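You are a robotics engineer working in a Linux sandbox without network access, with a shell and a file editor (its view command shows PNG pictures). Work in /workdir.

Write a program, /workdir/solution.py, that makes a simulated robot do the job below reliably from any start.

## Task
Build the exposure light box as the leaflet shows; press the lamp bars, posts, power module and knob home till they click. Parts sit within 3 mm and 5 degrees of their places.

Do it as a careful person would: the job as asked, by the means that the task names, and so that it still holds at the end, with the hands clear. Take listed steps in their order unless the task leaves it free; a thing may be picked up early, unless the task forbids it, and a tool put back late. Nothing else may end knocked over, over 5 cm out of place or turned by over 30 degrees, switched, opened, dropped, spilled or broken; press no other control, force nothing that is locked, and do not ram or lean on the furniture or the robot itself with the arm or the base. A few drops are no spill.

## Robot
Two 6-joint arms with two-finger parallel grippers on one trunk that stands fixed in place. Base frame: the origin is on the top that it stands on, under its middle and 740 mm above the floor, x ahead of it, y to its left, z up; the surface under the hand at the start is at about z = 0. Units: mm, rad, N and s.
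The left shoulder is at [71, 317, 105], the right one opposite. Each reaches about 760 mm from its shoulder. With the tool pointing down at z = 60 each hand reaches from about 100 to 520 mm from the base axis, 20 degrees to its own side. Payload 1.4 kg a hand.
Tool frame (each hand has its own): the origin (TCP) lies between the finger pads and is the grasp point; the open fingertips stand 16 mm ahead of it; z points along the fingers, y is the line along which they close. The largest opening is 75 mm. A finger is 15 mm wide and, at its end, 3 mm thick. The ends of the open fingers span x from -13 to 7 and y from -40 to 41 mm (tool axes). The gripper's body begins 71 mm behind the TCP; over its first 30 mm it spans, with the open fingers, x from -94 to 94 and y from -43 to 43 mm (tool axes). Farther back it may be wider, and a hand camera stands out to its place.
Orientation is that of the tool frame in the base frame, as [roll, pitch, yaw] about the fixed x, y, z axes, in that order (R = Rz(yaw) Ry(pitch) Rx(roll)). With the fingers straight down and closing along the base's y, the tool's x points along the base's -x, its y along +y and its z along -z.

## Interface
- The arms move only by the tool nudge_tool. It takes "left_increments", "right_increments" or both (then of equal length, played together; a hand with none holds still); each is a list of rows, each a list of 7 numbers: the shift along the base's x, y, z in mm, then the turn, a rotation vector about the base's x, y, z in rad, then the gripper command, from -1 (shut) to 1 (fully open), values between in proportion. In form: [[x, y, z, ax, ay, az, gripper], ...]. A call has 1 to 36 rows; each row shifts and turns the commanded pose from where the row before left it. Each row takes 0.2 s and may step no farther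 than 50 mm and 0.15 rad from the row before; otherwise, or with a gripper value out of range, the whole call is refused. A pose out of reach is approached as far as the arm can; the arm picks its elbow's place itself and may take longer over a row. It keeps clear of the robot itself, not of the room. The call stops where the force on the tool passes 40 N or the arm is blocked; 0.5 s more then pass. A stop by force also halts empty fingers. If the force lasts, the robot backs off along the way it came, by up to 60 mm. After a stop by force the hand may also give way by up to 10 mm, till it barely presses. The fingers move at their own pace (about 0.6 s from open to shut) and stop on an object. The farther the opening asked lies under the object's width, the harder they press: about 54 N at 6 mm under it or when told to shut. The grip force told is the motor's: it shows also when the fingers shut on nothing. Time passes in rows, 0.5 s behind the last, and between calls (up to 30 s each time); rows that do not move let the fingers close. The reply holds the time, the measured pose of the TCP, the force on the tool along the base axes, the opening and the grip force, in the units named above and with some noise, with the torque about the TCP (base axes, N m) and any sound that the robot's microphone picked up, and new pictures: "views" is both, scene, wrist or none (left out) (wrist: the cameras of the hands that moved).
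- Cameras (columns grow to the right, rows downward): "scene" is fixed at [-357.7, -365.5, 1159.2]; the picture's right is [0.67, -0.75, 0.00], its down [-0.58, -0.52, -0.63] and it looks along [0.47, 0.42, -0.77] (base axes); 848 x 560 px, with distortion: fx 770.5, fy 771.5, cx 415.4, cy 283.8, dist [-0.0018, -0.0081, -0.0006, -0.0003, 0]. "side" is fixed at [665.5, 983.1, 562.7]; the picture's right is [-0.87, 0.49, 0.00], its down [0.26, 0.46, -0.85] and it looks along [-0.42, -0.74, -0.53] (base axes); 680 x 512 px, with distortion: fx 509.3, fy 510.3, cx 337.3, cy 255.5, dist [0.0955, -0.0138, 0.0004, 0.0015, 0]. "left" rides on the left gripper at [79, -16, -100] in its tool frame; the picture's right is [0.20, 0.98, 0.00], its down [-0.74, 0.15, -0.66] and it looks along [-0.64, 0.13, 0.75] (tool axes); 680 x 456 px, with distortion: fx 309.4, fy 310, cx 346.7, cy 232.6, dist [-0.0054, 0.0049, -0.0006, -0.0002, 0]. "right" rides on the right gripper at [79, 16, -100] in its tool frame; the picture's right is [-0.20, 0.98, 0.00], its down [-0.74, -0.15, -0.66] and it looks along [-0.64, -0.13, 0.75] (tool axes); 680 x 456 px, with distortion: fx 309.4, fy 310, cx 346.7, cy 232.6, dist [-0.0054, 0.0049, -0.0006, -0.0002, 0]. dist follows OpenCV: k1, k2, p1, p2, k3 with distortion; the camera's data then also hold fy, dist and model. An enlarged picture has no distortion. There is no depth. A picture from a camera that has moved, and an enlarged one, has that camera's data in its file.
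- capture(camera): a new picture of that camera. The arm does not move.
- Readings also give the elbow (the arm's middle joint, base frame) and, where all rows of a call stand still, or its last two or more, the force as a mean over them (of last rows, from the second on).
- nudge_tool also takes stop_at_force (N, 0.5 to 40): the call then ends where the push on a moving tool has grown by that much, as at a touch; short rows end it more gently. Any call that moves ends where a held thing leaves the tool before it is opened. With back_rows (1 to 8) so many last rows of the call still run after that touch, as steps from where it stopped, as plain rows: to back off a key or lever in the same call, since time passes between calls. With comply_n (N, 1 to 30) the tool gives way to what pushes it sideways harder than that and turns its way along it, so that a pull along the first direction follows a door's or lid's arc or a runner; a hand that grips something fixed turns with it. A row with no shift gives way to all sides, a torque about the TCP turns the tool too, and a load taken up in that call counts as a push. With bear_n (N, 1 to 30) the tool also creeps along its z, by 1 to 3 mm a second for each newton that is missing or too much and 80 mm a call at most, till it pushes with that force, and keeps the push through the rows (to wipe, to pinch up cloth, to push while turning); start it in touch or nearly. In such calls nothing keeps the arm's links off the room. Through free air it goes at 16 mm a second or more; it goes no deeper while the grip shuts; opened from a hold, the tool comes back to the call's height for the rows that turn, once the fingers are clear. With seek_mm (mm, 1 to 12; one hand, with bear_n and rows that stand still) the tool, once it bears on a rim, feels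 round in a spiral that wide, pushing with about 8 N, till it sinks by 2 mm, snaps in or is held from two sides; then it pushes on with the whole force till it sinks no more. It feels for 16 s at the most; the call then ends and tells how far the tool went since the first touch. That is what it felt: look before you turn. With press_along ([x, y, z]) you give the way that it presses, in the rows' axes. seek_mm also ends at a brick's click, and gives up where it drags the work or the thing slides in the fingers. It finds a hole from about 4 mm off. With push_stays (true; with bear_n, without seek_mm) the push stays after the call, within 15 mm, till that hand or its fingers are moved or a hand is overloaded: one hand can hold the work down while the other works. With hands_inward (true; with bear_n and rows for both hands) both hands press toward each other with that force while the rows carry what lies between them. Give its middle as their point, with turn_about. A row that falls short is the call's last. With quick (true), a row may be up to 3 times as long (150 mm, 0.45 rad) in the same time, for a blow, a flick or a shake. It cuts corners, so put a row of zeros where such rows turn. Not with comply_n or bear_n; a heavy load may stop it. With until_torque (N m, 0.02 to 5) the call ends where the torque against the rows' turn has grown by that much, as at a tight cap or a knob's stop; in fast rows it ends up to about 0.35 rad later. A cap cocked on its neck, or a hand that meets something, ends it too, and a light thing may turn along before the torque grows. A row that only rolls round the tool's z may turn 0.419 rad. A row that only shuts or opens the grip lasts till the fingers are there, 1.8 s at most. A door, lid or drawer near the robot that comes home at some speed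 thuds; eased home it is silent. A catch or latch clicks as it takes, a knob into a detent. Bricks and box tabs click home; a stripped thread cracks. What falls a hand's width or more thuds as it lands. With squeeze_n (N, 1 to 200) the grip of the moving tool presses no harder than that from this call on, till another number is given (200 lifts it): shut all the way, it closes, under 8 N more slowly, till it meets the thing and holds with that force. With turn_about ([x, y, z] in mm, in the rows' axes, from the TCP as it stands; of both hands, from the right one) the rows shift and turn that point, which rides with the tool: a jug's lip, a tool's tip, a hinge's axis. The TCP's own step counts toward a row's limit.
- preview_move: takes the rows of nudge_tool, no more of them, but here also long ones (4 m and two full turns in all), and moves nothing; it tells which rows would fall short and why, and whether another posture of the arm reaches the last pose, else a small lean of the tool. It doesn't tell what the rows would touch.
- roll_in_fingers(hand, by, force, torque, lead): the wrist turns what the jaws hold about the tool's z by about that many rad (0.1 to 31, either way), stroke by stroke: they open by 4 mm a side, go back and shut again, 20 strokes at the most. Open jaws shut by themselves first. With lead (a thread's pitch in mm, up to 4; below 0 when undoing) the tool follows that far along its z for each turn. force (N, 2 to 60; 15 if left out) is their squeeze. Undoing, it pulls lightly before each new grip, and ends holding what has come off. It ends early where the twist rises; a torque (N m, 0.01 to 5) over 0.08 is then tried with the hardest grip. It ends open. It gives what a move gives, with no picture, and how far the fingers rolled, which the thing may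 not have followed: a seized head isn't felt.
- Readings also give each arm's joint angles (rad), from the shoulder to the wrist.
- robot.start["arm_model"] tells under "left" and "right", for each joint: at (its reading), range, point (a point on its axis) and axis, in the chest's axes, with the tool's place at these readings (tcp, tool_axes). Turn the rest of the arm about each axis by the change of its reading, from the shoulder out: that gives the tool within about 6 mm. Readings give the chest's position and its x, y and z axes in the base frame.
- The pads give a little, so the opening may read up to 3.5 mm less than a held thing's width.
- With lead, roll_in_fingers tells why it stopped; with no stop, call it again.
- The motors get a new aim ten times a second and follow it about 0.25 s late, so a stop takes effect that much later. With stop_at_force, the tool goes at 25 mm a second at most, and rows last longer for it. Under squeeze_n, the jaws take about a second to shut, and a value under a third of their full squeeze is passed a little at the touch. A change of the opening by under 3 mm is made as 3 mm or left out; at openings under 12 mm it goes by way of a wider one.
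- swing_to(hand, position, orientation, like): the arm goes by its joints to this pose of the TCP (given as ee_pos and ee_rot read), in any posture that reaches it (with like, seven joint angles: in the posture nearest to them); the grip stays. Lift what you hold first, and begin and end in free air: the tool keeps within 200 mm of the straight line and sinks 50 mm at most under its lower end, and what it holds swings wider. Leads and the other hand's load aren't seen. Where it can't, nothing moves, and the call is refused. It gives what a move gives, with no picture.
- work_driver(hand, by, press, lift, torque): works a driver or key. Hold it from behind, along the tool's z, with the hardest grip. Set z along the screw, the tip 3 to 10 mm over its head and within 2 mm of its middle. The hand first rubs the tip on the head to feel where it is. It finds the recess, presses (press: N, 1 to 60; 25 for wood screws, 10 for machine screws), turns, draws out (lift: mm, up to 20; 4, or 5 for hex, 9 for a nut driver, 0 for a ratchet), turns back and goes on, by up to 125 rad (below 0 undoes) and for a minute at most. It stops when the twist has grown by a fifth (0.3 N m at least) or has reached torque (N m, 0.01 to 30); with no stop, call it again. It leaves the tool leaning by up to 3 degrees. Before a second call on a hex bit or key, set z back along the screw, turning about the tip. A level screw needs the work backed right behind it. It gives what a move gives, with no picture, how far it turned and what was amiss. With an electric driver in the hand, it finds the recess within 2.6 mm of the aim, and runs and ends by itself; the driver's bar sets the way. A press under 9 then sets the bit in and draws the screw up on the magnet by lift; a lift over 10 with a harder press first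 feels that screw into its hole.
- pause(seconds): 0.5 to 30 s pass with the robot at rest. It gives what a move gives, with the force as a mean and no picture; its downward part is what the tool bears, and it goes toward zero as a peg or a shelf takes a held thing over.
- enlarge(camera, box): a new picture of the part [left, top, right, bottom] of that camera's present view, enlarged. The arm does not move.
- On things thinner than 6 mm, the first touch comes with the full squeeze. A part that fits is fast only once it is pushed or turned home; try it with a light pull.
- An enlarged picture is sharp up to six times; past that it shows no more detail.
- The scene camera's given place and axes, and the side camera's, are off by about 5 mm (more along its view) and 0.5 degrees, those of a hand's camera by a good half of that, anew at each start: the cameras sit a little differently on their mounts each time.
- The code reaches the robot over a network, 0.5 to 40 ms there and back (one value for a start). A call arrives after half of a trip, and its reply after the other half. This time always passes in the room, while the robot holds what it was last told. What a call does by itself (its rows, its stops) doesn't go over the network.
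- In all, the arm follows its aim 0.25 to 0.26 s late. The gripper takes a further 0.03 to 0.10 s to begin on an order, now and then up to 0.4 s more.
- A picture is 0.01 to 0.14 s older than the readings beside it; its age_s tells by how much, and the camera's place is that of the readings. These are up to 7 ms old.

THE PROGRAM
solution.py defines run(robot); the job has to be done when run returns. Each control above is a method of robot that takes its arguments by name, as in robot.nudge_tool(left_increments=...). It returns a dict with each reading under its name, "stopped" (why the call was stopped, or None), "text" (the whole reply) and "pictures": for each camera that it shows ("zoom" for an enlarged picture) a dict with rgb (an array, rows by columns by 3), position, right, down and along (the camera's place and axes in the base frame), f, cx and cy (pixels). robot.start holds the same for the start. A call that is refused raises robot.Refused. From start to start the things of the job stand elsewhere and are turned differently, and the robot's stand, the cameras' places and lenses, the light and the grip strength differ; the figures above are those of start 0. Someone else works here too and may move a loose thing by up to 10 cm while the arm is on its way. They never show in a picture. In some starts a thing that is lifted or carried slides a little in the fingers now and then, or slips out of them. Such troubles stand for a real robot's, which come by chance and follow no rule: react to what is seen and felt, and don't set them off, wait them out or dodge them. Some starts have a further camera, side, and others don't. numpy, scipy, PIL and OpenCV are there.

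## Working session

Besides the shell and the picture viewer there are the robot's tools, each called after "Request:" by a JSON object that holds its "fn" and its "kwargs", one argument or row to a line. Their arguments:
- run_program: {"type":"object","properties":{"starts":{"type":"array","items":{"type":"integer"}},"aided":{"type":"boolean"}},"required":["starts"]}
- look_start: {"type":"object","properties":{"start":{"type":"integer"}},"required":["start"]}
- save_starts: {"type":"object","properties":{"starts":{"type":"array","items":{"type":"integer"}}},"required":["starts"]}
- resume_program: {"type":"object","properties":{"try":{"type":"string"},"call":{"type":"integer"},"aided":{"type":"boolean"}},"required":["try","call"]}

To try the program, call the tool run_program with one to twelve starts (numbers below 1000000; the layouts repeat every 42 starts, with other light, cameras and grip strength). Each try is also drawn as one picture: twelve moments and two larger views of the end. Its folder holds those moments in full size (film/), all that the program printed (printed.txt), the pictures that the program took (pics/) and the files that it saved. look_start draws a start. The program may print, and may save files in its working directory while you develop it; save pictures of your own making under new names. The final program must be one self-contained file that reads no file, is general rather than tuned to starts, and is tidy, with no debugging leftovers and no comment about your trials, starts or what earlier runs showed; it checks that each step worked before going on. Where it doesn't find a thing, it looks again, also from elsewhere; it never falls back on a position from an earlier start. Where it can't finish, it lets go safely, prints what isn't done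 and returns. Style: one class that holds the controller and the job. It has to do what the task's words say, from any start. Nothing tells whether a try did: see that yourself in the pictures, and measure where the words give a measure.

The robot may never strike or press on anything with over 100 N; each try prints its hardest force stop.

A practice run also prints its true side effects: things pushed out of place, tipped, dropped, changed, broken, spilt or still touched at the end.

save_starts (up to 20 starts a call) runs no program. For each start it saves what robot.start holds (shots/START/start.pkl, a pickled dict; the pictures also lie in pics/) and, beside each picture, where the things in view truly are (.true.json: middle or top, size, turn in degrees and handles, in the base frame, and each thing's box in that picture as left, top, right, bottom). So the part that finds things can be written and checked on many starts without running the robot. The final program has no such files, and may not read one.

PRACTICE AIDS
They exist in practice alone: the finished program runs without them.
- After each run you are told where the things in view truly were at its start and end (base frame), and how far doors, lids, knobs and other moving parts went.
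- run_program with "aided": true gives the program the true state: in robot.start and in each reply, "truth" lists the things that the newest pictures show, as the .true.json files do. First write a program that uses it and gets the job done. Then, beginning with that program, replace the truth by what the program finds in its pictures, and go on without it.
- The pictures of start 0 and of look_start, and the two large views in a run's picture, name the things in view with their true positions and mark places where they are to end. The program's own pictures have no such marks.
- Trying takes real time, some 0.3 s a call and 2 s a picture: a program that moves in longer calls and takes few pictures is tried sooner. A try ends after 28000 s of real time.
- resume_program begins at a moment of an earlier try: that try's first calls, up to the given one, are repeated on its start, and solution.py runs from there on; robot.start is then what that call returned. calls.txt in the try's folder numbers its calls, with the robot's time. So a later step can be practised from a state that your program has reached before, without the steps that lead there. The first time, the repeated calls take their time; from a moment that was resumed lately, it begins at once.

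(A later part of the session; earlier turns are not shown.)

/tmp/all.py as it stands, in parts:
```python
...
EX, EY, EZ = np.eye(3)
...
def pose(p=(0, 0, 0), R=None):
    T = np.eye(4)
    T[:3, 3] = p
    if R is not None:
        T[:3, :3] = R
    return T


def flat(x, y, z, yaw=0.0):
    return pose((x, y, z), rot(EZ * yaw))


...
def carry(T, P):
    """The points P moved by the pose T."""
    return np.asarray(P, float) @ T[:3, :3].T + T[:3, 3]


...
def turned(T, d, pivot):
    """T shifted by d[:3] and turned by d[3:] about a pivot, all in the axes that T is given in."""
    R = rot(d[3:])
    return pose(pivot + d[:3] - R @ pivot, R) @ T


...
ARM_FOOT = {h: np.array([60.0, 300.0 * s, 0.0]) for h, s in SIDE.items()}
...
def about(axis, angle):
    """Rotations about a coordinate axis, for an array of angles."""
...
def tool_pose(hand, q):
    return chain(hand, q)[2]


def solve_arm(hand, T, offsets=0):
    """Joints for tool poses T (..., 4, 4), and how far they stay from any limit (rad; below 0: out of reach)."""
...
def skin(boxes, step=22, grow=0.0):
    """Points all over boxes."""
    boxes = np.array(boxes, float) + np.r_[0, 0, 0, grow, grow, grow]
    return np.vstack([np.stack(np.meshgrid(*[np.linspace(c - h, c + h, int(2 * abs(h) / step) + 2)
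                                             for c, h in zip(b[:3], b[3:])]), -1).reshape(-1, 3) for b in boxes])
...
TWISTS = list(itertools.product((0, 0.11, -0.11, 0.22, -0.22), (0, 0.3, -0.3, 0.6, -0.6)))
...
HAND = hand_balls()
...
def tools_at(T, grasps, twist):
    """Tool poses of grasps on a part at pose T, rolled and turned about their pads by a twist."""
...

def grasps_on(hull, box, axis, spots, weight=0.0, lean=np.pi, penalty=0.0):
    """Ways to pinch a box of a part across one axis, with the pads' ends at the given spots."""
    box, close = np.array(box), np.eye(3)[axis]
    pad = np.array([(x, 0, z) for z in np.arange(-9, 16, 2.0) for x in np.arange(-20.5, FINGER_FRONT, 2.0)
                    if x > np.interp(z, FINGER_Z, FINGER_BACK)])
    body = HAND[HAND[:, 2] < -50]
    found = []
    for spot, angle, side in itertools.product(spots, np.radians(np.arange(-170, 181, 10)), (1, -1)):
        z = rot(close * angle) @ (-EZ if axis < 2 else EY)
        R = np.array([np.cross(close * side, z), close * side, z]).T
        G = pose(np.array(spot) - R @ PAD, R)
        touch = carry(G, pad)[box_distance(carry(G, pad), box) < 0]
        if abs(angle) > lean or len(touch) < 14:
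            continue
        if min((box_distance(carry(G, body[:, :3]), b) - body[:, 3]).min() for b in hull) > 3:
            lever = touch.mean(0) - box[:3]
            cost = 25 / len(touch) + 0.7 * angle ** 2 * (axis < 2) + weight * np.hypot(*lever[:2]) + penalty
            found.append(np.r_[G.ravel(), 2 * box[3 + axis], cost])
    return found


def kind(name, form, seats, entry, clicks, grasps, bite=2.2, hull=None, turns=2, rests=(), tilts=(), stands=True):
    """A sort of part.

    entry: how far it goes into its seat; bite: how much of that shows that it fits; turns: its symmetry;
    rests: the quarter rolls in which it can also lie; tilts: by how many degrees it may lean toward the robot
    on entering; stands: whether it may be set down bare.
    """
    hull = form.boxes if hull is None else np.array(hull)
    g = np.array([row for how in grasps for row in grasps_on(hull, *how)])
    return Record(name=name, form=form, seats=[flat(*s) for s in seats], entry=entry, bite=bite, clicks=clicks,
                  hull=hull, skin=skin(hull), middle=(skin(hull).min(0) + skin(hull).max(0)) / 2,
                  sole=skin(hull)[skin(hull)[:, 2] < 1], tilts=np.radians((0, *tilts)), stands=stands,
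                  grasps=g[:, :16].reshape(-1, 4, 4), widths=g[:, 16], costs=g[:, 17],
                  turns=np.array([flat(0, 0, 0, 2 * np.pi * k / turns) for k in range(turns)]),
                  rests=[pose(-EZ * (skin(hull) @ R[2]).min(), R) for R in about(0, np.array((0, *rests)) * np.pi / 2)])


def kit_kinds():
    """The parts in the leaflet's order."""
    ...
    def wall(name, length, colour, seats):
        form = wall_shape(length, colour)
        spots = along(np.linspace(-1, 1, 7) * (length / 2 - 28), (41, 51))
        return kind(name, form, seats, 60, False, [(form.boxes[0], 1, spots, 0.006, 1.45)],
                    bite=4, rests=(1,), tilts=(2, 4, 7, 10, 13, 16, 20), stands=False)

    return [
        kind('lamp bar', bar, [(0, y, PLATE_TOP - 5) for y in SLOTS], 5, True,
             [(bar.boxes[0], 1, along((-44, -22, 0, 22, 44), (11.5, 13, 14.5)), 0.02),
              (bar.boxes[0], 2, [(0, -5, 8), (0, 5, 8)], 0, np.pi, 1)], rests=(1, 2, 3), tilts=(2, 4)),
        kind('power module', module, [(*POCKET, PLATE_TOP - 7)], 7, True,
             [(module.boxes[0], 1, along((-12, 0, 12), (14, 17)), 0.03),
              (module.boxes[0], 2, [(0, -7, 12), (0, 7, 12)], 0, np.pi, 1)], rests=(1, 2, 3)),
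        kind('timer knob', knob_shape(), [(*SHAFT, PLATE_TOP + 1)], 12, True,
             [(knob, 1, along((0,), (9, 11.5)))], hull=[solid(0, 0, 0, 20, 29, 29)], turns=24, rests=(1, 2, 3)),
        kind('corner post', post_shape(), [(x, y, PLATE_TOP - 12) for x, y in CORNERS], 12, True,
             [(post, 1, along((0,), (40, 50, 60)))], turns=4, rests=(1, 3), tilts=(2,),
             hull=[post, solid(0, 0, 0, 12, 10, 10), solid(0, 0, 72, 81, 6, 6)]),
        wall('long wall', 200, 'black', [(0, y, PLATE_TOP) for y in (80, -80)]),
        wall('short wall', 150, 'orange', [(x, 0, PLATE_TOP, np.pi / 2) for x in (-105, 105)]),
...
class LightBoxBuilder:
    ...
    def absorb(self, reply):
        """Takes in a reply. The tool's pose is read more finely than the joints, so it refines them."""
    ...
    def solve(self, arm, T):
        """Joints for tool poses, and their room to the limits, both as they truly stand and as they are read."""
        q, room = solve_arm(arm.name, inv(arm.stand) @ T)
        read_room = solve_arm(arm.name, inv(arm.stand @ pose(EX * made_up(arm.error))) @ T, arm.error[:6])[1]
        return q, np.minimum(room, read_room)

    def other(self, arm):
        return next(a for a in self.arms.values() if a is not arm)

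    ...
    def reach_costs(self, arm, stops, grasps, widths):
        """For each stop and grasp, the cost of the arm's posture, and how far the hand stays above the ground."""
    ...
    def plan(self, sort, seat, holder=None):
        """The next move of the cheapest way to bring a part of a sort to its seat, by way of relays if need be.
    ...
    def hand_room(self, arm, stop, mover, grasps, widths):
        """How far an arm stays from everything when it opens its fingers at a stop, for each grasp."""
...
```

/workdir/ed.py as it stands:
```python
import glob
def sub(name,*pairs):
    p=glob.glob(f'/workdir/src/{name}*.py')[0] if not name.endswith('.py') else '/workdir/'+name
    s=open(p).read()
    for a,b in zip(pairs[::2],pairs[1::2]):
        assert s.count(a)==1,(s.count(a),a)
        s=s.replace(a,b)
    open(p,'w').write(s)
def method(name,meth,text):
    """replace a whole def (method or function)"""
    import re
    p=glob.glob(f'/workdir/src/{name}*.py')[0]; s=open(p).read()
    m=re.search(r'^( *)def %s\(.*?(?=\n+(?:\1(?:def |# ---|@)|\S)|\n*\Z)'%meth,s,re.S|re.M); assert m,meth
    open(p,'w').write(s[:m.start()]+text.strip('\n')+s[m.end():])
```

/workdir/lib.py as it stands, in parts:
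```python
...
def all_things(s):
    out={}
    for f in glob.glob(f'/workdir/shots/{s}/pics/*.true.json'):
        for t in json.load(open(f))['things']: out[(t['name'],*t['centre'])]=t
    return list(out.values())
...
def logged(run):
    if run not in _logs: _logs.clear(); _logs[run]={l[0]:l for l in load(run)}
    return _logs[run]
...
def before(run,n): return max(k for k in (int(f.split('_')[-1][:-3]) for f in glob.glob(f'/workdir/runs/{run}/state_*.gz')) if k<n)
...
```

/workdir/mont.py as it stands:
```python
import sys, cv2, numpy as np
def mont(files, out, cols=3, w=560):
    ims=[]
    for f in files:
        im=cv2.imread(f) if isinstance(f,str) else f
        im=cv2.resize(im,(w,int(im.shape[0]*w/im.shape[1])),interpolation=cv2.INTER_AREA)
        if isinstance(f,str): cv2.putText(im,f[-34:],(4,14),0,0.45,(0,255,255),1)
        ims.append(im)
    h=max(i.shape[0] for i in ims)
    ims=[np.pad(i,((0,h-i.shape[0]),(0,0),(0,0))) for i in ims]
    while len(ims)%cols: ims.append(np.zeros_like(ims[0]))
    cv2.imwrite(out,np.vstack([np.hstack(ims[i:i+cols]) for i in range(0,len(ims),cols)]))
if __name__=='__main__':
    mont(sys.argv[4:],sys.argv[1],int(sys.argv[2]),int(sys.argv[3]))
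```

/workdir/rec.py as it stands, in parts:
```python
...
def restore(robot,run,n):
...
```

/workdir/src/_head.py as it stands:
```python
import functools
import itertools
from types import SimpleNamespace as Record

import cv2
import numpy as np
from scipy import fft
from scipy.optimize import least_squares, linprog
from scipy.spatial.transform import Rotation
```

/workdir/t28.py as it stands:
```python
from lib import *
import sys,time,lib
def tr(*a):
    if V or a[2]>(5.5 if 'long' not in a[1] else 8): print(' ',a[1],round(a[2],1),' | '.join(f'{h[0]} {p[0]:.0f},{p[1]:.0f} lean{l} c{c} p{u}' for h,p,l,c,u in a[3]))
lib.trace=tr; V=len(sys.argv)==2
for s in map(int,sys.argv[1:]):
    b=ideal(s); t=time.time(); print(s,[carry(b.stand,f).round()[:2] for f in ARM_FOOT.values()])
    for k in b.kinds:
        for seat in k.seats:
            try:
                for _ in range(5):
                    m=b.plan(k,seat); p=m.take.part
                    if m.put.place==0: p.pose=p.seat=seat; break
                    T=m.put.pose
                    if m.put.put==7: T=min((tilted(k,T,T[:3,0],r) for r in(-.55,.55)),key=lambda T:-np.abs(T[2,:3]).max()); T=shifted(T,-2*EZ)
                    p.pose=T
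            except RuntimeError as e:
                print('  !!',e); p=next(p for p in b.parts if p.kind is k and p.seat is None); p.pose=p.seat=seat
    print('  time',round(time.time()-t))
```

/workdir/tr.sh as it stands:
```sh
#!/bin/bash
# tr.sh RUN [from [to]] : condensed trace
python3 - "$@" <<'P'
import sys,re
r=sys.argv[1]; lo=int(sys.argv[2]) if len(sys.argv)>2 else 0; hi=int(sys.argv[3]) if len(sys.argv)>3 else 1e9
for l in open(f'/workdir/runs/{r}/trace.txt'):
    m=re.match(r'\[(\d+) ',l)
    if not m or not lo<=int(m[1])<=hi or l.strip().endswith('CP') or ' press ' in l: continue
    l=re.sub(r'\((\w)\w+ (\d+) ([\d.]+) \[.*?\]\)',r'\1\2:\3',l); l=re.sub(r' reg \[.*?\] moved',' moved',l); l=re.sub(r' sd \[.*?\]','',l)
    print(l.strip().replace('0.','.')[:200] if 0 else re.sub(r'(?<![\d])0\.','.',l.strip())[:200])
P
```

```bash
cd /workdir && cat > t44.py <<'E'
from lib import *
b=restore(None,'021_start2',279); sort=b.kinds[0]
p=[p for p in b.parts if p.kind is sort and p.seat is None][0]
print(p.pose, [carry(a.stand,ARM_FOOT[a.name]) for a in b.arms.values()])
for q in b.parts:
    if q.pose is not None and np.linalg.norm(q.pose[:3,3]-p.pose[:3,3])<250: print(q.kind.name,q.pose[:3,3].round())
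arm=b.arms['right']
stops=b.stops(sort,[p],sort.seats[3],[],TWISTS)
reach,clear=b.reach_costs(arm,stops,sort.grasps,sort.widths)
for s,r,c in zip(stops,reach,clear):
    if s.place: 
        room=b.solve(arm,tools_at(s.pose,sort.grasps,s.twist))[1]
        ok=(r<np.inf)&(c>.3)
        print(s.twist,(r<np.inf).sum(),ok.sum(),room.max().round(3), b.hand_room(arm,s,p,sort.grasps[ok],sort.widths[ok]).max() if ok.any() else '')
E
python3 t44.py
```

```text
[[  0.23  -0.97   0.05 474.03]
 [ -0.97  -0.23   0.01 -12.62]
 [ -0.    -0.06  -1.    15.56]
 [  0.     0.     0.     1.  ]] [array([-517.65, -346.76,   -0.06]), array([  77.43, -426.62,   -0.5 ])]
lamp bar [474. -13.  16.]
corner post [396. -12.  10.]
corner post [396. -67.  10.]
corner post [ 396. -122.   10.]
corner post [ 396. -177.   10.]
pressure lid [254.  25.   8.]
[0 0 0] 108 0 0.647 
[0 0 0] 108 0 0.647 
[0.  0.  0.3] 20 0 0.327 
[0.  0.  0.3] 20 0 0.327 
[ 0.   0.  -0.3] 78 0 0.955 
[ 0.   0.  -0.3] 78 0 0.955 
[0.  0.  0.6] 23 0 0.281 
[0.  0.  0.6] 23 0 0.281 
[ 0.   0.  -0.6] 86 0 1.205 
[ 0.   0.  -0.6] 86 0 1.205 
[0.11 0.   0.  ] 103 0 0.539 
[0.11 0.   0.  ] 103 0 0.539 
[0.11 0.   0.3 ] 32 0 0.305 
[0.11 0.   0.3 ] 32 0 0.305 
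[ 0.11  0.   -0.3 ] 70 0 0.86 
[ 0.11  0.   -0.3 ] 70 0 0.86 
[0.11 0.   0.6 ] 23 0 0.489 
[0.11 0.   0.6 ] 23 0 0.489 
[ 0.11  0.   -0.6 ] 80 0 1.122 
[ 0.11  0.   -0.6 ] 80 0 1.122 
[-0.11  0.    0.  ] 115 0 0.786 
[-0.11  0.    0.  ] 115 0 0.786 
[-0.11  0.    0.3 ] 39 0 0.445 
[-0.11  0.    0.3 ] 39 0 0.445 
[-0.11  0.   -0.3 ] 91 0 1.057 
[-0.11  0.   -0.3 ] 91 0 1.057 
[-0.11  0.    0.6 ] 23 0 0.435 
[-0.11  0.    0.6 ] 23 0 0.435 
[-0.11  0.   -0.6 ] 93 0 1.278 
[-0.11  0.   -0.6 ] 93 0 1.278 
[0.22 0.   0.  ] 86 0 0.4 
[0.22 0.   0.  ] 86 0 0.4 
[0.22 0.   0.3 ] 78 0 0.5 
[0.22 0.   0.3 ] 78 0 0.5 
[ 0.22  0.   -0.3 ] 59 0 0.77 
[ 0.22  0.   -0.3 ] 59 0 0.77 
[0.22 0.   0.6 ] 48 0 0.576 
[0.22 0.   0.6 ] 48 0 0.576 
[ 0.22  0.   -0.6 ] 69 0 1.046 
[ 0.22  0.   -0.6 ] 69 0 1.046 
[-0.22  0.    0.  ] 124 0 0.946 
[-0.22  0.    0.  ] 124 0 0.946 
[-0.22  0.    0.3 ] 102 0 0.579 
[-0.22  0.    0.3 ] 102 0 0.579 
[-0.22  0.   -0.3 ] 99 0 1.194 
[-0.22  0.   -0.3 ] 99 0 1.194 
[-0.22  0.    0.6 ] 45 0 0.513 
[-0.22  0.    0.6 ] 45 0 0.513 
[-0.22  0.   -0.6 ] 97 0 1.334 
[-0.22  0.   -0.6 ] 97 0 1.334 
```

View /workdir/runs/021_start2/film.png

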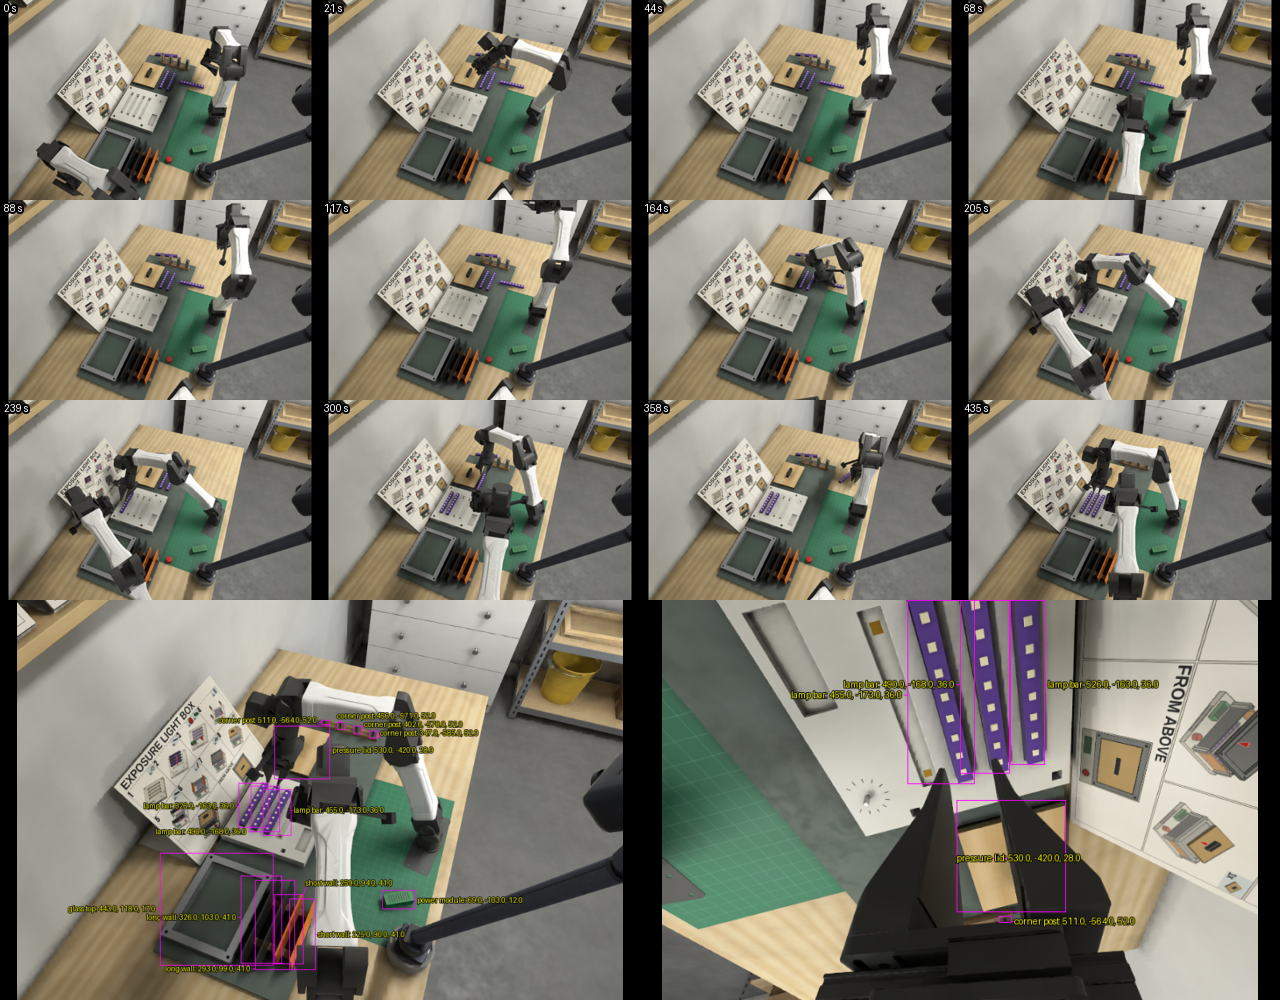

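```bash
cd /workdir && grep -h -E "MISHAP|travel:" runs/021_start*/trace.txt | cut -c1-260 | head -30; ./tr.sh 021_start1 | tail -14; python3 - <<'E'
from lib import *
L=logged('021_start1')
n=next(n for n in L if L[n][1]=='enlarge'); print(list(L[n][3].keys()))
print([(n,L[n][1],L[n][3]['heard']) for n in L if L[n][3].get('heard')])
print(max(L), L[max(L)][3]['t'])
E
```

```text
[58 t117] travel: no clear way for the left arm
[95 t181] MISHAP a pose is out of reach of the left arm
[181 t288] MISHAP the lamp bar does not go into its seat
[267 t396] MISHAP the lamp bar does not go into its seat
[360 t514] MISHAP the lamp bar does not go into its seat
[70 t175] MISHAP the lamp bar is not where it was
[145 t280] travel: the left arm was stopped: row 25 (row 25: joint 4 at its end (1 is at the shoulder); short by 13.0 mm and 0.035 rad)
[145 t280] MISHAP the left arm was stopped: row 25 (row 25: joint 4 at its end (1 is at the shoulder); short by 13.0 mm and 0.035 rad)
[181 t318] travel: no clear way for the left arm
[227 t377] travel: no clear way for the left arm
[361 t540] travel: no clear way for the left arm
[406 t602] travel: no clear way for the left arm
[458 t669] travel: no clear way for the left arm
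[482 t706] MISHAP the corner post is not made out in the fingers
[491 t715] MISHAP the corner post is not made out in the fingers
[582 t834] travel: the left arm was stopped: row 15 (row 15: joint 4 at its end (1 is at the shoulder); short by 12.0 mm and 0 rad)
[582 t834] MISHAP the left arm was stopped: row 15 (row 15: joint 4 at its end (1 is at the shoulder); short by 12.0 mm and 0 rad)
[120 t222] travel: no clear way for the left arm
[170 t282] travel: no clear way for the left arm
[241 t360] travel: no clear way for the right arm
[298 t428] travel: no clear way for the left arm
[334 t473] travel: no clear way for the left arm
[336 t482] travel: the left arm was stopped: row 17 (row 17: the arm would meet the robots body; short by 15.0 mm and 0.017 rad)
[336 t482] MISHAP the left arm was stopped: row 17 (row 17: the arm would meet the robots body; short by 15.0 mm and 0.017 rad)
[345 t492] travel: no clear way for the right arm
[404 t565] travel: no clear way for the left arm
[451 t628] travel: no clear way for the left arm
[499 t690] travel: no clear way for the left arm
[812 t1049] travel: no clear way for the left arm
[911 t1146] travel: no clear way for the left arm
[888 t1154] inspect pressure lid [141] .9 .87 [l348:.89 s49:.95] moved [.0 -.1 0 .2 0 -.0] true ([.9 -.2 -1.0] .2 0)
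[888 t1154] plan pressure lid 2.09 [(left [255.0 25.0 8.0] 30 15.8 [0 0 0]) (left [.0 0 109.0] 30 16.9 .0)]
[895 t1161] sight .91 .85 [l239:.91 s52:.93] moved [-.3 .4 .2 .1 -.3 -.0] true ([.5 .2 -.8] .2 0)
[896 t1163] at grasp [1.0 .1 .4 .1 0 -.1]
[901 t1169] hold 69.6 [.78 .78 .78] .86 [l249:.79] moved [.0 -1.0 -.1 -.1 .2 .1] true ([.6 .3 -.9] .3 2)
[901 t1169] plan pressure lid .38 [(left [.0 0 109.0] 30 16.9 .0)]
[907 t1177] hold 69.6 [.83 .83 .83] .91 [l249:.72 s195:.87 r184:.92] moved [-.6 -.2 0 -.2 -.3 .1] true ([.4 -.1 -1.5] -.3 1)
[913 t1181] hold 69.6 [.87] .9 [l249:.74 r191:.98 s159:.94] moved [.5 .2 -.1 -.1 -.1 -.1] true ([-.1 .4 -1.6] .1 0)
[915 t1186] land 0 [-.7 -.1 -7.0 .1 -.1 .1] 6.78 [ .1 -.1 -1.3]
[919 t1186] hold 69.6 [.85] .9 [l249:.71 r196:.97 s156:.94] moved [.3 .1 .2 .1 0 -.1] true ([.3 .1 -1.8] .3 0)
[919 t1186]   seen [-.4 0 -6.8 .2 -.1 .0] 6.4
[920 t1188] lowered [-.8 -1.8 -.6 -.3 .1 -.1] [ .3 -.3  .3] 69.6
[928 t1195] sight .78 .89 [s233:.72 r283:.79 l214:.85] moved [-1.2 -2.3 -1.4 -.1 -.2 .1] true ([0 .1 -1.4] .4 0)
[928 t1195] SEATED pressure lid False [-1.2 -2.3 -1.4 -.1 -.2 .1]
['stopped', 'text', '1.37 times; it has an f, cx and cy of its own', 'truth', 'pictures']
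[(118, 'nudge_tool', 'snap'), (172, 'nudge_tool', 'snap'), (218, 'nudge_tool', 'snap'), (261, 'nudge_tool', 'snap'), (308, 'nudge_tool', 'snap'), (352, 'nudge_tool', 'snap'), (397, 'nudge_tool', 'snap'), (449, 'nudge_tool', 'snap'), (512, 'nudge_tool', 'snap'), (553, 'nudge_tool', 'snap')]
930 1204.8
```

```bash
cd /workdir && cat > t45.py <<'E'
from lib import *
import sys
def show(run,h,n):
    L=logged(run); cp=before(run,n); b=restore(None,run,cp); arm=b.arms[h]; T=tool_pose(h,arm.aim); print(run,n,'err',arm.error[:6],'bias',arm.bias)
    for k in range(cp+1,n+1):
        rows=L[k][2].get(h+'_increments')
        for i,r in enumerate(rows or []):
            T=turned(T,np.array(r[:6]),T[:3,3])
            if k==n and i%2==0: print(i+1,solve_arm(h,T)[0],T[:3,3].round())
    b.absorb(L[n][3]); print('read',arm.read, 'other', b.other(arm).read)
show('021_start1','left',145); show('021_start1','left',582); show('021_start14','left',336)
E
python3 t45.py
```

```text
021_start1 145 err [ 0.   -0.    0.01 -0.07 -0.02  0.02] bias [-0.    0.01 -0.02  0.    0.    0.  ]
1 [-1.36  0.47 -0.14  1.27  0.17  0.04] [160. -28.  84.]
3 [-1.32  0.36 -0.    1.34  0.17  0.14] [166.  27.  93.]
5 [-1.27  0.24  0.16  1.43  0.18  0.25] [167.  92. 104.]
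7 [-1.21  0.12  0.31  1.51  0.18  0.38] [165. 152. 115.]
9 [-1.08  0.05  0.16  1.51  0.17  0.55] [204. 136. 150.]
11 [-0.95 -0.03  0.02  1.5   0.15  0.72] [245. 135. 195.]
13 [-0.82 -0.1  -0.11  1.5   0.14  0.88] [278. 149. 246.]
15 [-0.71 -0.17 -0.24  1.49  0.13  1.03] [300. 173. 300.]
17 [-0.59 -0.24 -0.35  1.49  0.12  1.17] [309. 205. 353.]
19 [-0.48 -0.31 -0.45  1.48  0.11  1.31] [305. 240. 405.]
21 [-0.37 -0.38 -0.55  1.47  0.1   1.44] [287. 276. 454.]
23 [-0.26 -0.44 -0.64  1.47  0.08  1.57] [256. 307. 499.]
25 [ 2.88 -0.22 -0.64  3.76 -0.17 -1.49] [220. 331. 535.]
27 [-0.2  -0.36 -0.7   1.46  0.09  1.66] [280. 316. 508.]
29 [-0.21 -0.23 -0.69  1.46  0.1   1.64] [333. 302. 474.]
31 [-0.22 -0.09 -0.67  1.46  0.09  1.63] [379. 288. 432.]
33 [-0.22  0.04 -0.66  1.46  0.08  1.61] [419. 276. 384.]
35 [-0.23  0.18 -0.64  1.46  0.07  1.6 ] [452. 266. 329.]
read [ 0.05 -0.49 -0.71  1.48 -0.14  1.71] other [ 0.68  0.22 -0.07  0.76  0.11 -1.56]
021_start1 582 err [ 0.   -0.    0.01 -0.07 -0.02  0.02] bias [ 0.01 -0.01  0.02 -0.03 -0.02  0.  ]
1 [ 0.65  0.47 -0.28  1.    0.34 -0.66] [398. 597. 116.]
3 [ 0.63  0.39 -0.34  1.05  0.33 -0.67] [402. 584. 168.]
5 [ 0.5   0.42 -0.41  1.12  0.36 -0.81] [440. 538. 174.]
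7 [ 0.36  0.45 -0.49  1.19  0.38 -0.96] [473. 485. 182.]
9 [ 0.22  0.48 -0.57  1.26  0.41 -1.11] [498. 429. 189.]
11 [ 0.08  0.57 -0.69  1.35  0.44 -1.27] [523. 372. 182.]
13 [-0.05  0.69 -0.83  1.44  0.48 -1.42] [542. 314. 170.]
15 [-0.12  0.75 -0.91  1.49  0.5  -1.5 ] [548. 283. 163.]
read [-0.1   0.78 -0.99  1.55  0.49 -1.47] other [ 0.92  0.73 -0.73  0.9   0.27 -0.36]
021_start14 336 err [-0.    0.    0.    0.06  0.04  0.01] bias [-0.    0.   -0.01  0.    0.    0.  ]
1 [-0.47  0.07  0.27  1.15 -0.    1.09] [334. 203. 101.]
3 [-0.61  0.04  0.28  1.11  0.09  0.77] [318. 174. 110.]
5 [-0.77 -0.    0.29  1.06  0.19  0.4 ] [297. 138. 118.]
7 [-0.92 -0.04  0.3   1.01  0.29  0.06] [274. 101. 126.]
9 [-1.06 -0.07  0.31  0.96  0.39 -0.27] [250.  66. 135.]
11 [-1.2  -0.1   0.32  0.92  0.48 -0.58] [224.  32. 145.]
13 [-1.31 -0.09  0.36  0.91  0.59 -0.92] [202.  13. 136.]
15 [-1.41 -0.05  0.42  0.92  0.72 -1.3 ] [186.   7. 114.]
17 [-1.49  0.03  0.51  0.86  0.77 -1.44] [169.   6.  73.]
read [-1.46 -0.    0.48  0.89  0.75 -1.4 ] other [-1.16 -0.36 -0.1   1.3   0.01 -0.  ]
```

```bash
cd /workdir && cp -r src src_bak7 && cat > /tmp/e.py <<'E'
from ed import *
sub('c_kit',
"""    g = np.array([row for how in grasps for row in grasps_on(hull, *how)])
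""",
"""    rests = [pose(-EZ * (skin(hull) @ R[2]).min(), R) for R in about(0, np.array((0, *rests)) * np.pi / 2)]
    g = np.array([row for how in grasps for row in grasps_on(hull, rests, *how)])
""",
"""                  turns=np.array([flat(0, 0, 0, 2 * np.pi * k / turns) for k in range(turns)]),
                  rests=[pose(-EZ * (skin(hull) @ R[2]).min(), R) for R in about(0, np.array((0, *rests)) * np.pi / 2)])""",
"""                  turns=np.array([flat(0, 0, 0, 2 * np.pi * k / turns) for k in range(turns)]), rests=rests)""",
"def grasps_on(hull, box,","def grasps_on(hull, rests, box,",
"""    body = HAND[HAND[:, 2] < -50]
""","""    body, hand = HAND[HAND[:, 2] < -50], HAND[:, :3] + np.outer(HAND[:, 4], EY) * box[3 + axis]
""",
"        if abs(angle) > lean or len(touch) < 14:\n",
"""        above = max((carry(rest @ G, hand)[:, 2] - HAND[:, 3]).min() for rest in rests)
        if abs(angle) > lean or len(touch) < 14 or above < -6:
""",
"""             [(bar.boxes[0], 1, along((-44, -22, 0, 22, 44), (11.5, 13, 14.5)), 0.02),
              (bar.boxes[0], 2, [(0, -5, 8), (0, 5, 8)], 0, np.pi, 1)], rests=(1, 2, 3), tilts=(2, 4)),""",
"""             [(bar.boxes[0], 1, along((-44, -22, 0, 22, 44), (11.5, 13, 14.5)), 0.02),
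              (bar.boxes[0], 1, along((-60, -30, 0, 30, 60), (5, 9)), 0.03, np.pi, 0.5),
              (bar.boxes[0], 2, [(x, y, 8) for x in (-60, -30, 0, 30, 60) for y in (-5, 5)], 0.03, np.pi, 1)],
             rests=(1, 2, 3), tilts=(2, 4, 5.5)),""",
"along((-12, 0, 12), (14, 17)), 0.03)","along((-12, 0, 12), (10, 14, 17)), 0.03)",
)
E
python3 - <<'E'
from lib import *
print([(k.name,len(k.grasps)) for k in kit_kinds()])
E
python3 /tmp/e.py 2>&1 | tail -1; PYTHONPATH=. python3 /tmp/e.py; python3 - <<'E'
from lib import *
import time; t=time.time()
print([(k.name,len(k.grasps)) for k in kit_kinds()],time.time()-t)
b=restore(None,'021_start2',279); sort=b.kinds[0]; t=time.time(); b.plan(sort,sort.seats[3]); print(time.time()-t)
E
```

```text
[('lamp bar', 844), ('power module', 576), ('timer knob', 144), ('corner post', 206), ('long wall', 302), ('short wall', 342), ('glass top', 652), ('pressure lid', 190)]
[('lamp bar', 1210), ('power module', 430), ('timer knob', 78), ('corner post', 78), ('long wall', 264), ('short wall', 298), ('glass top', 526), ('pressure lid', 162)] 0.9723212718963623Traceback (most recent call last):
  File "/tmp/e.py", line 2, in <module>
    sub('c_kit',
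    ~~~^^^^^^^^^
    """    g = np.array([row for how in grasps for row in grasps_on(hull, *how)])
    ^^^^^^^^^^^^^^^^^^^^^^^^^^^^^^^^^^^^^^^^^^^^^^^^^^^^^^^^^^^^^^^^^^^^^^^^^^^^^
    ...<21 lines>...
    "along((-12, 0, 12), (14, 17)), 0.03)","along((-12, 0, 12), (10, 14, 17)), 0.03)",
    ^^^^^^^^^^^^^^^^^^^^^^^^^^^^^^^^^^^^^^^^^^^^^^^^^^^^^^^^^^^^^^^^^^^^^^^^^^^^^^^^^^
    )
    ^
  File "/workdir/ed.py", line 6, in sub
    assert s.count(a)==1,(s.count(a),a)
           ^^^^^^^^^^^^^
AssertionError: (0, '    g = np.array([row for how in grasps for row in grasps_on(hull, *how)])\n')
Traceback (most recent call last):
  File "<stdin>", line 4, in <module>
  File "/tmp/all.py", line 1536, in plan
    raise RuntimeError(f'no arm can bring a {sort.name} to its place')
RuntimeError: no arm can bring a lamp bar to its place
```

```bash
cd /workdir && python3 t44.py | awk 'NR>10' | sort -u | head -30; python3 - <<'E'
from lib import *
b=restore(None,'021_start2',279)
print([t for t in all_things(2) if t['name']=='lamp bar'])
L=logged('021_start2'); print([t for n in L for t in L[n][3].get('truth') or [] if t['name']=='lamp bar' and t['centre'][1]<-600][-1])
E
grep found runs/021_start2/trace.txt
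```

```text
[ 0.   0.  -0.3] 120 11 0.956 2.4863931499207848
[ 0.   0.  -0.3] 120 11 0.956 2.4863931499207865
[ 0.   0.  -0.6] 118 12 1.205 0.7270132965592069
[ 0.   0.  -0.6] 118 12 1.205 0.7270132965592495
[ 0.11  0.   -0.3 ] 103 9 0.86 2.4606959074391277
[ 0.11  0.   -0.6 ] 106 11 1.117 2.163711808296103
[ 0.22  0.   -0.3 ] 71 2 0.77 0.3791186902109116
[ 0.22  0.   -0.6 ] 73 0 1.028 
[-0.11  0.    0.  ] 147 14 0.785 1.7988101758152872
[-0.11  0.    0.3 ] 102 2 0.495 0.6622906057179279
[-0.11  0.    0.6 ] 91 0 0.472 
[-0.11  0.   -0.3 ] 135 9 1.058 1.1603624280115694
[-0.11  0.   -0.6 ] 128 0 1.277 
[-0.22  0.    0.  ] 168 4 0.946 1.1193754667789717
[-0.22  0.    0.  ] 168 4 0.946 1.1193754667789753
[-0.22  0.    0.3 ] 171 1 0.588 -8.85515133406063
[-0.22  0.    0.6 ] 130 0 0.523 
[-0.22  0.   -0.3 ] 144 0 1.194 
[-0.22  0.   -0.6 ] 134 0 1.332 
[0 0 0] 138 14 0.675 3.498466895160732
[0.  0.  0.3] 85 0 0.377 
[0.  0.  0.6] 89 0 0.397 
[0.11 0.   0.  ] 140 12 0.412 3.201167003821615
[0.11 0.   0.3 ] 114 2 0.43 1.493972299375237
[0.11 0.   0.6 ] 94 0 0.489 
[0.22 0.   0.  ] 107 3 0.387 1.8731934144484228
[0.22 0.   0.  ] 107 3 0.387 1.8731934144484566
[0.22 0.   0.3 ] 156 2 0.532 0.8851292738748064
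[0.22 0.   0.3 ] 156 2 0.532 0.885129273874834
[0.22 0.   0.6 ] 135 0 0.598 
[{'name': 'lamp bar', 'centre': [520.0, -641.0, 8.0], 'size': [150.0, 16.0, 16.0], 'yaw': 21.0, 'tilt': 90, 'foot_top_z': [0.0, 16.0]}, {'name': 'lamp bar', 'centre': [265.0, -471.0, 16.0], 'size': [150.0, 16.0, 16.0], 'yaw': 16.0, 'tilt': 6, 'foot_top_z': [0.0, 31.0]}, {'name': 'lamp bar', 'centre': [384.0, -434.0, 17.0], 'size': [150.0, 16.0, 16.0], 'yaw': -83.0, 'tilt': 0, 'foot_top_z': [9.0, 25.0]}, {'name': 'lamp bar', 'centre': [427.0, -428.0, 17.0], 'size': [150.0, 16.0, 16.0], 'yaw': -83.0, 'tilt': 0, 'foot_top_z': [9.0, 25.0]}]
{'name': 'lamp bar', 'centre': [520.0, -641.0, 8.0], 'size': [150.0, 16.0, 16.0], 'yaw': 21.0, 'tilt': 90, 'foot_top_z': [0.0, 16.0]}
[60 t130] found pressure lid 0.85 0.72 877.6 [254.12  24.87   8.42] [-0. -0.  1.]
[60 t130] found glass top 0.89 0.93 1468.74 [-290.16    8.25    9.48] [-0. -0.  1.]
[60 t130] found timer knob 0.91 0.99 128.14 [-219.46 -271.03    0.32] [-0.03  0.01  1.  ]
[60 t130] found power module 0.88 0.92 464.5 [-119.4  -391.46    0.72] [0.   0.02 1.  ]
[60 t130] found lamp bar 0.88 0.88 547.46 [ 273.31 -243.53    7.07] [-0.1   0.03  0.99]
[60 t130] found lamp bar 0.91 0.87 403.2 [250.   -76.5    9.06] [0.   0.04 1.  ]
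[60 t130] found lamp bar 0.91 0.92 355.04 [ 250.02 -120.97    9.12] [0.   0.03 1.  ]
[60 t130] found lamp bar 0.81 0.81 238.89 [474.03 -12.62  15.56] [-0.   -0.06 -1.  ]
[229 t352] found lamp bar 0.77 0.73 424.39 [ 383.15 -316.21   -0.28] [0.   0.02 1.  ]
```

```bash
cd /workdir && python3 - <<'E'
from ed import *
sub('c_kit',"along((-60, -30, 0, 30, 60), (5, 9))","along((-60, -30, 0, 30, 60), (3, 12))")
E
python3 - <<'E'
from lib import *
import time; t=time.time()
print([(k.name,len(k.grasps)) for k in kit_kinds()],time.time()-t)
b=restore(None,'021_start2',279); sort=b.kinds[0]; t=time.time(); b.plan(sort,sort.seats[3]); print(time.time()-t)
E
timeout 550 python3 t28.py 0 2 6 8 2>&1 | cut -c1-220
```

```text
[('lamp bar', 1212), ('power module', 430), ('timer knob', 78), ('corner post', 78), ('long wall', 264), ('short wall', 298), ('glass top', 526), ('pressure lid', 162)] 0.9937753677368164
plan lamp bar 34.58 [(right [474.0 -13.0 16.0] 11 4.2 [0.11 0 0.0]) (right [389.0 -363.0 17.0] 59 0.3 7) (right [384.0 -361.0 8.0] 0 7.8 np.int64(6)) (right [266.0 -323.0 6.0] 58 0.9 7) (right [266.0 -323.0 0.0] 0 7.8 np.int64(4)) (right [0.0 -54.0 33.0] 0 2.8 0.0)]
9.108731985092163
0 [array([  -4., -442.]), array([ 581., -307.])]
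  long wall 9.0 l -290,-143 lean10 c17.3 p[0, 0, 0] | l 0,80 lean19 c20.7 p7.5
  time 4
2 [array([-519., -348.]), array([  76., -425.])]
  lamp bar 17.8 r 465,-14 lean10 c5.3 p[0.11, 0.0, 0.0] | r 325,-304 lean59 c0.3 p7 | r 325,-304 lean0 c7.8 p4 | r 0,-54 lean0 c2.8 p0.0
  time 7
6 [array([-627., -281.]), array([ -43., -419.])]
  time 4
8 [array([-395., -310.]), array([ 192., -437.])]
  time 4
```

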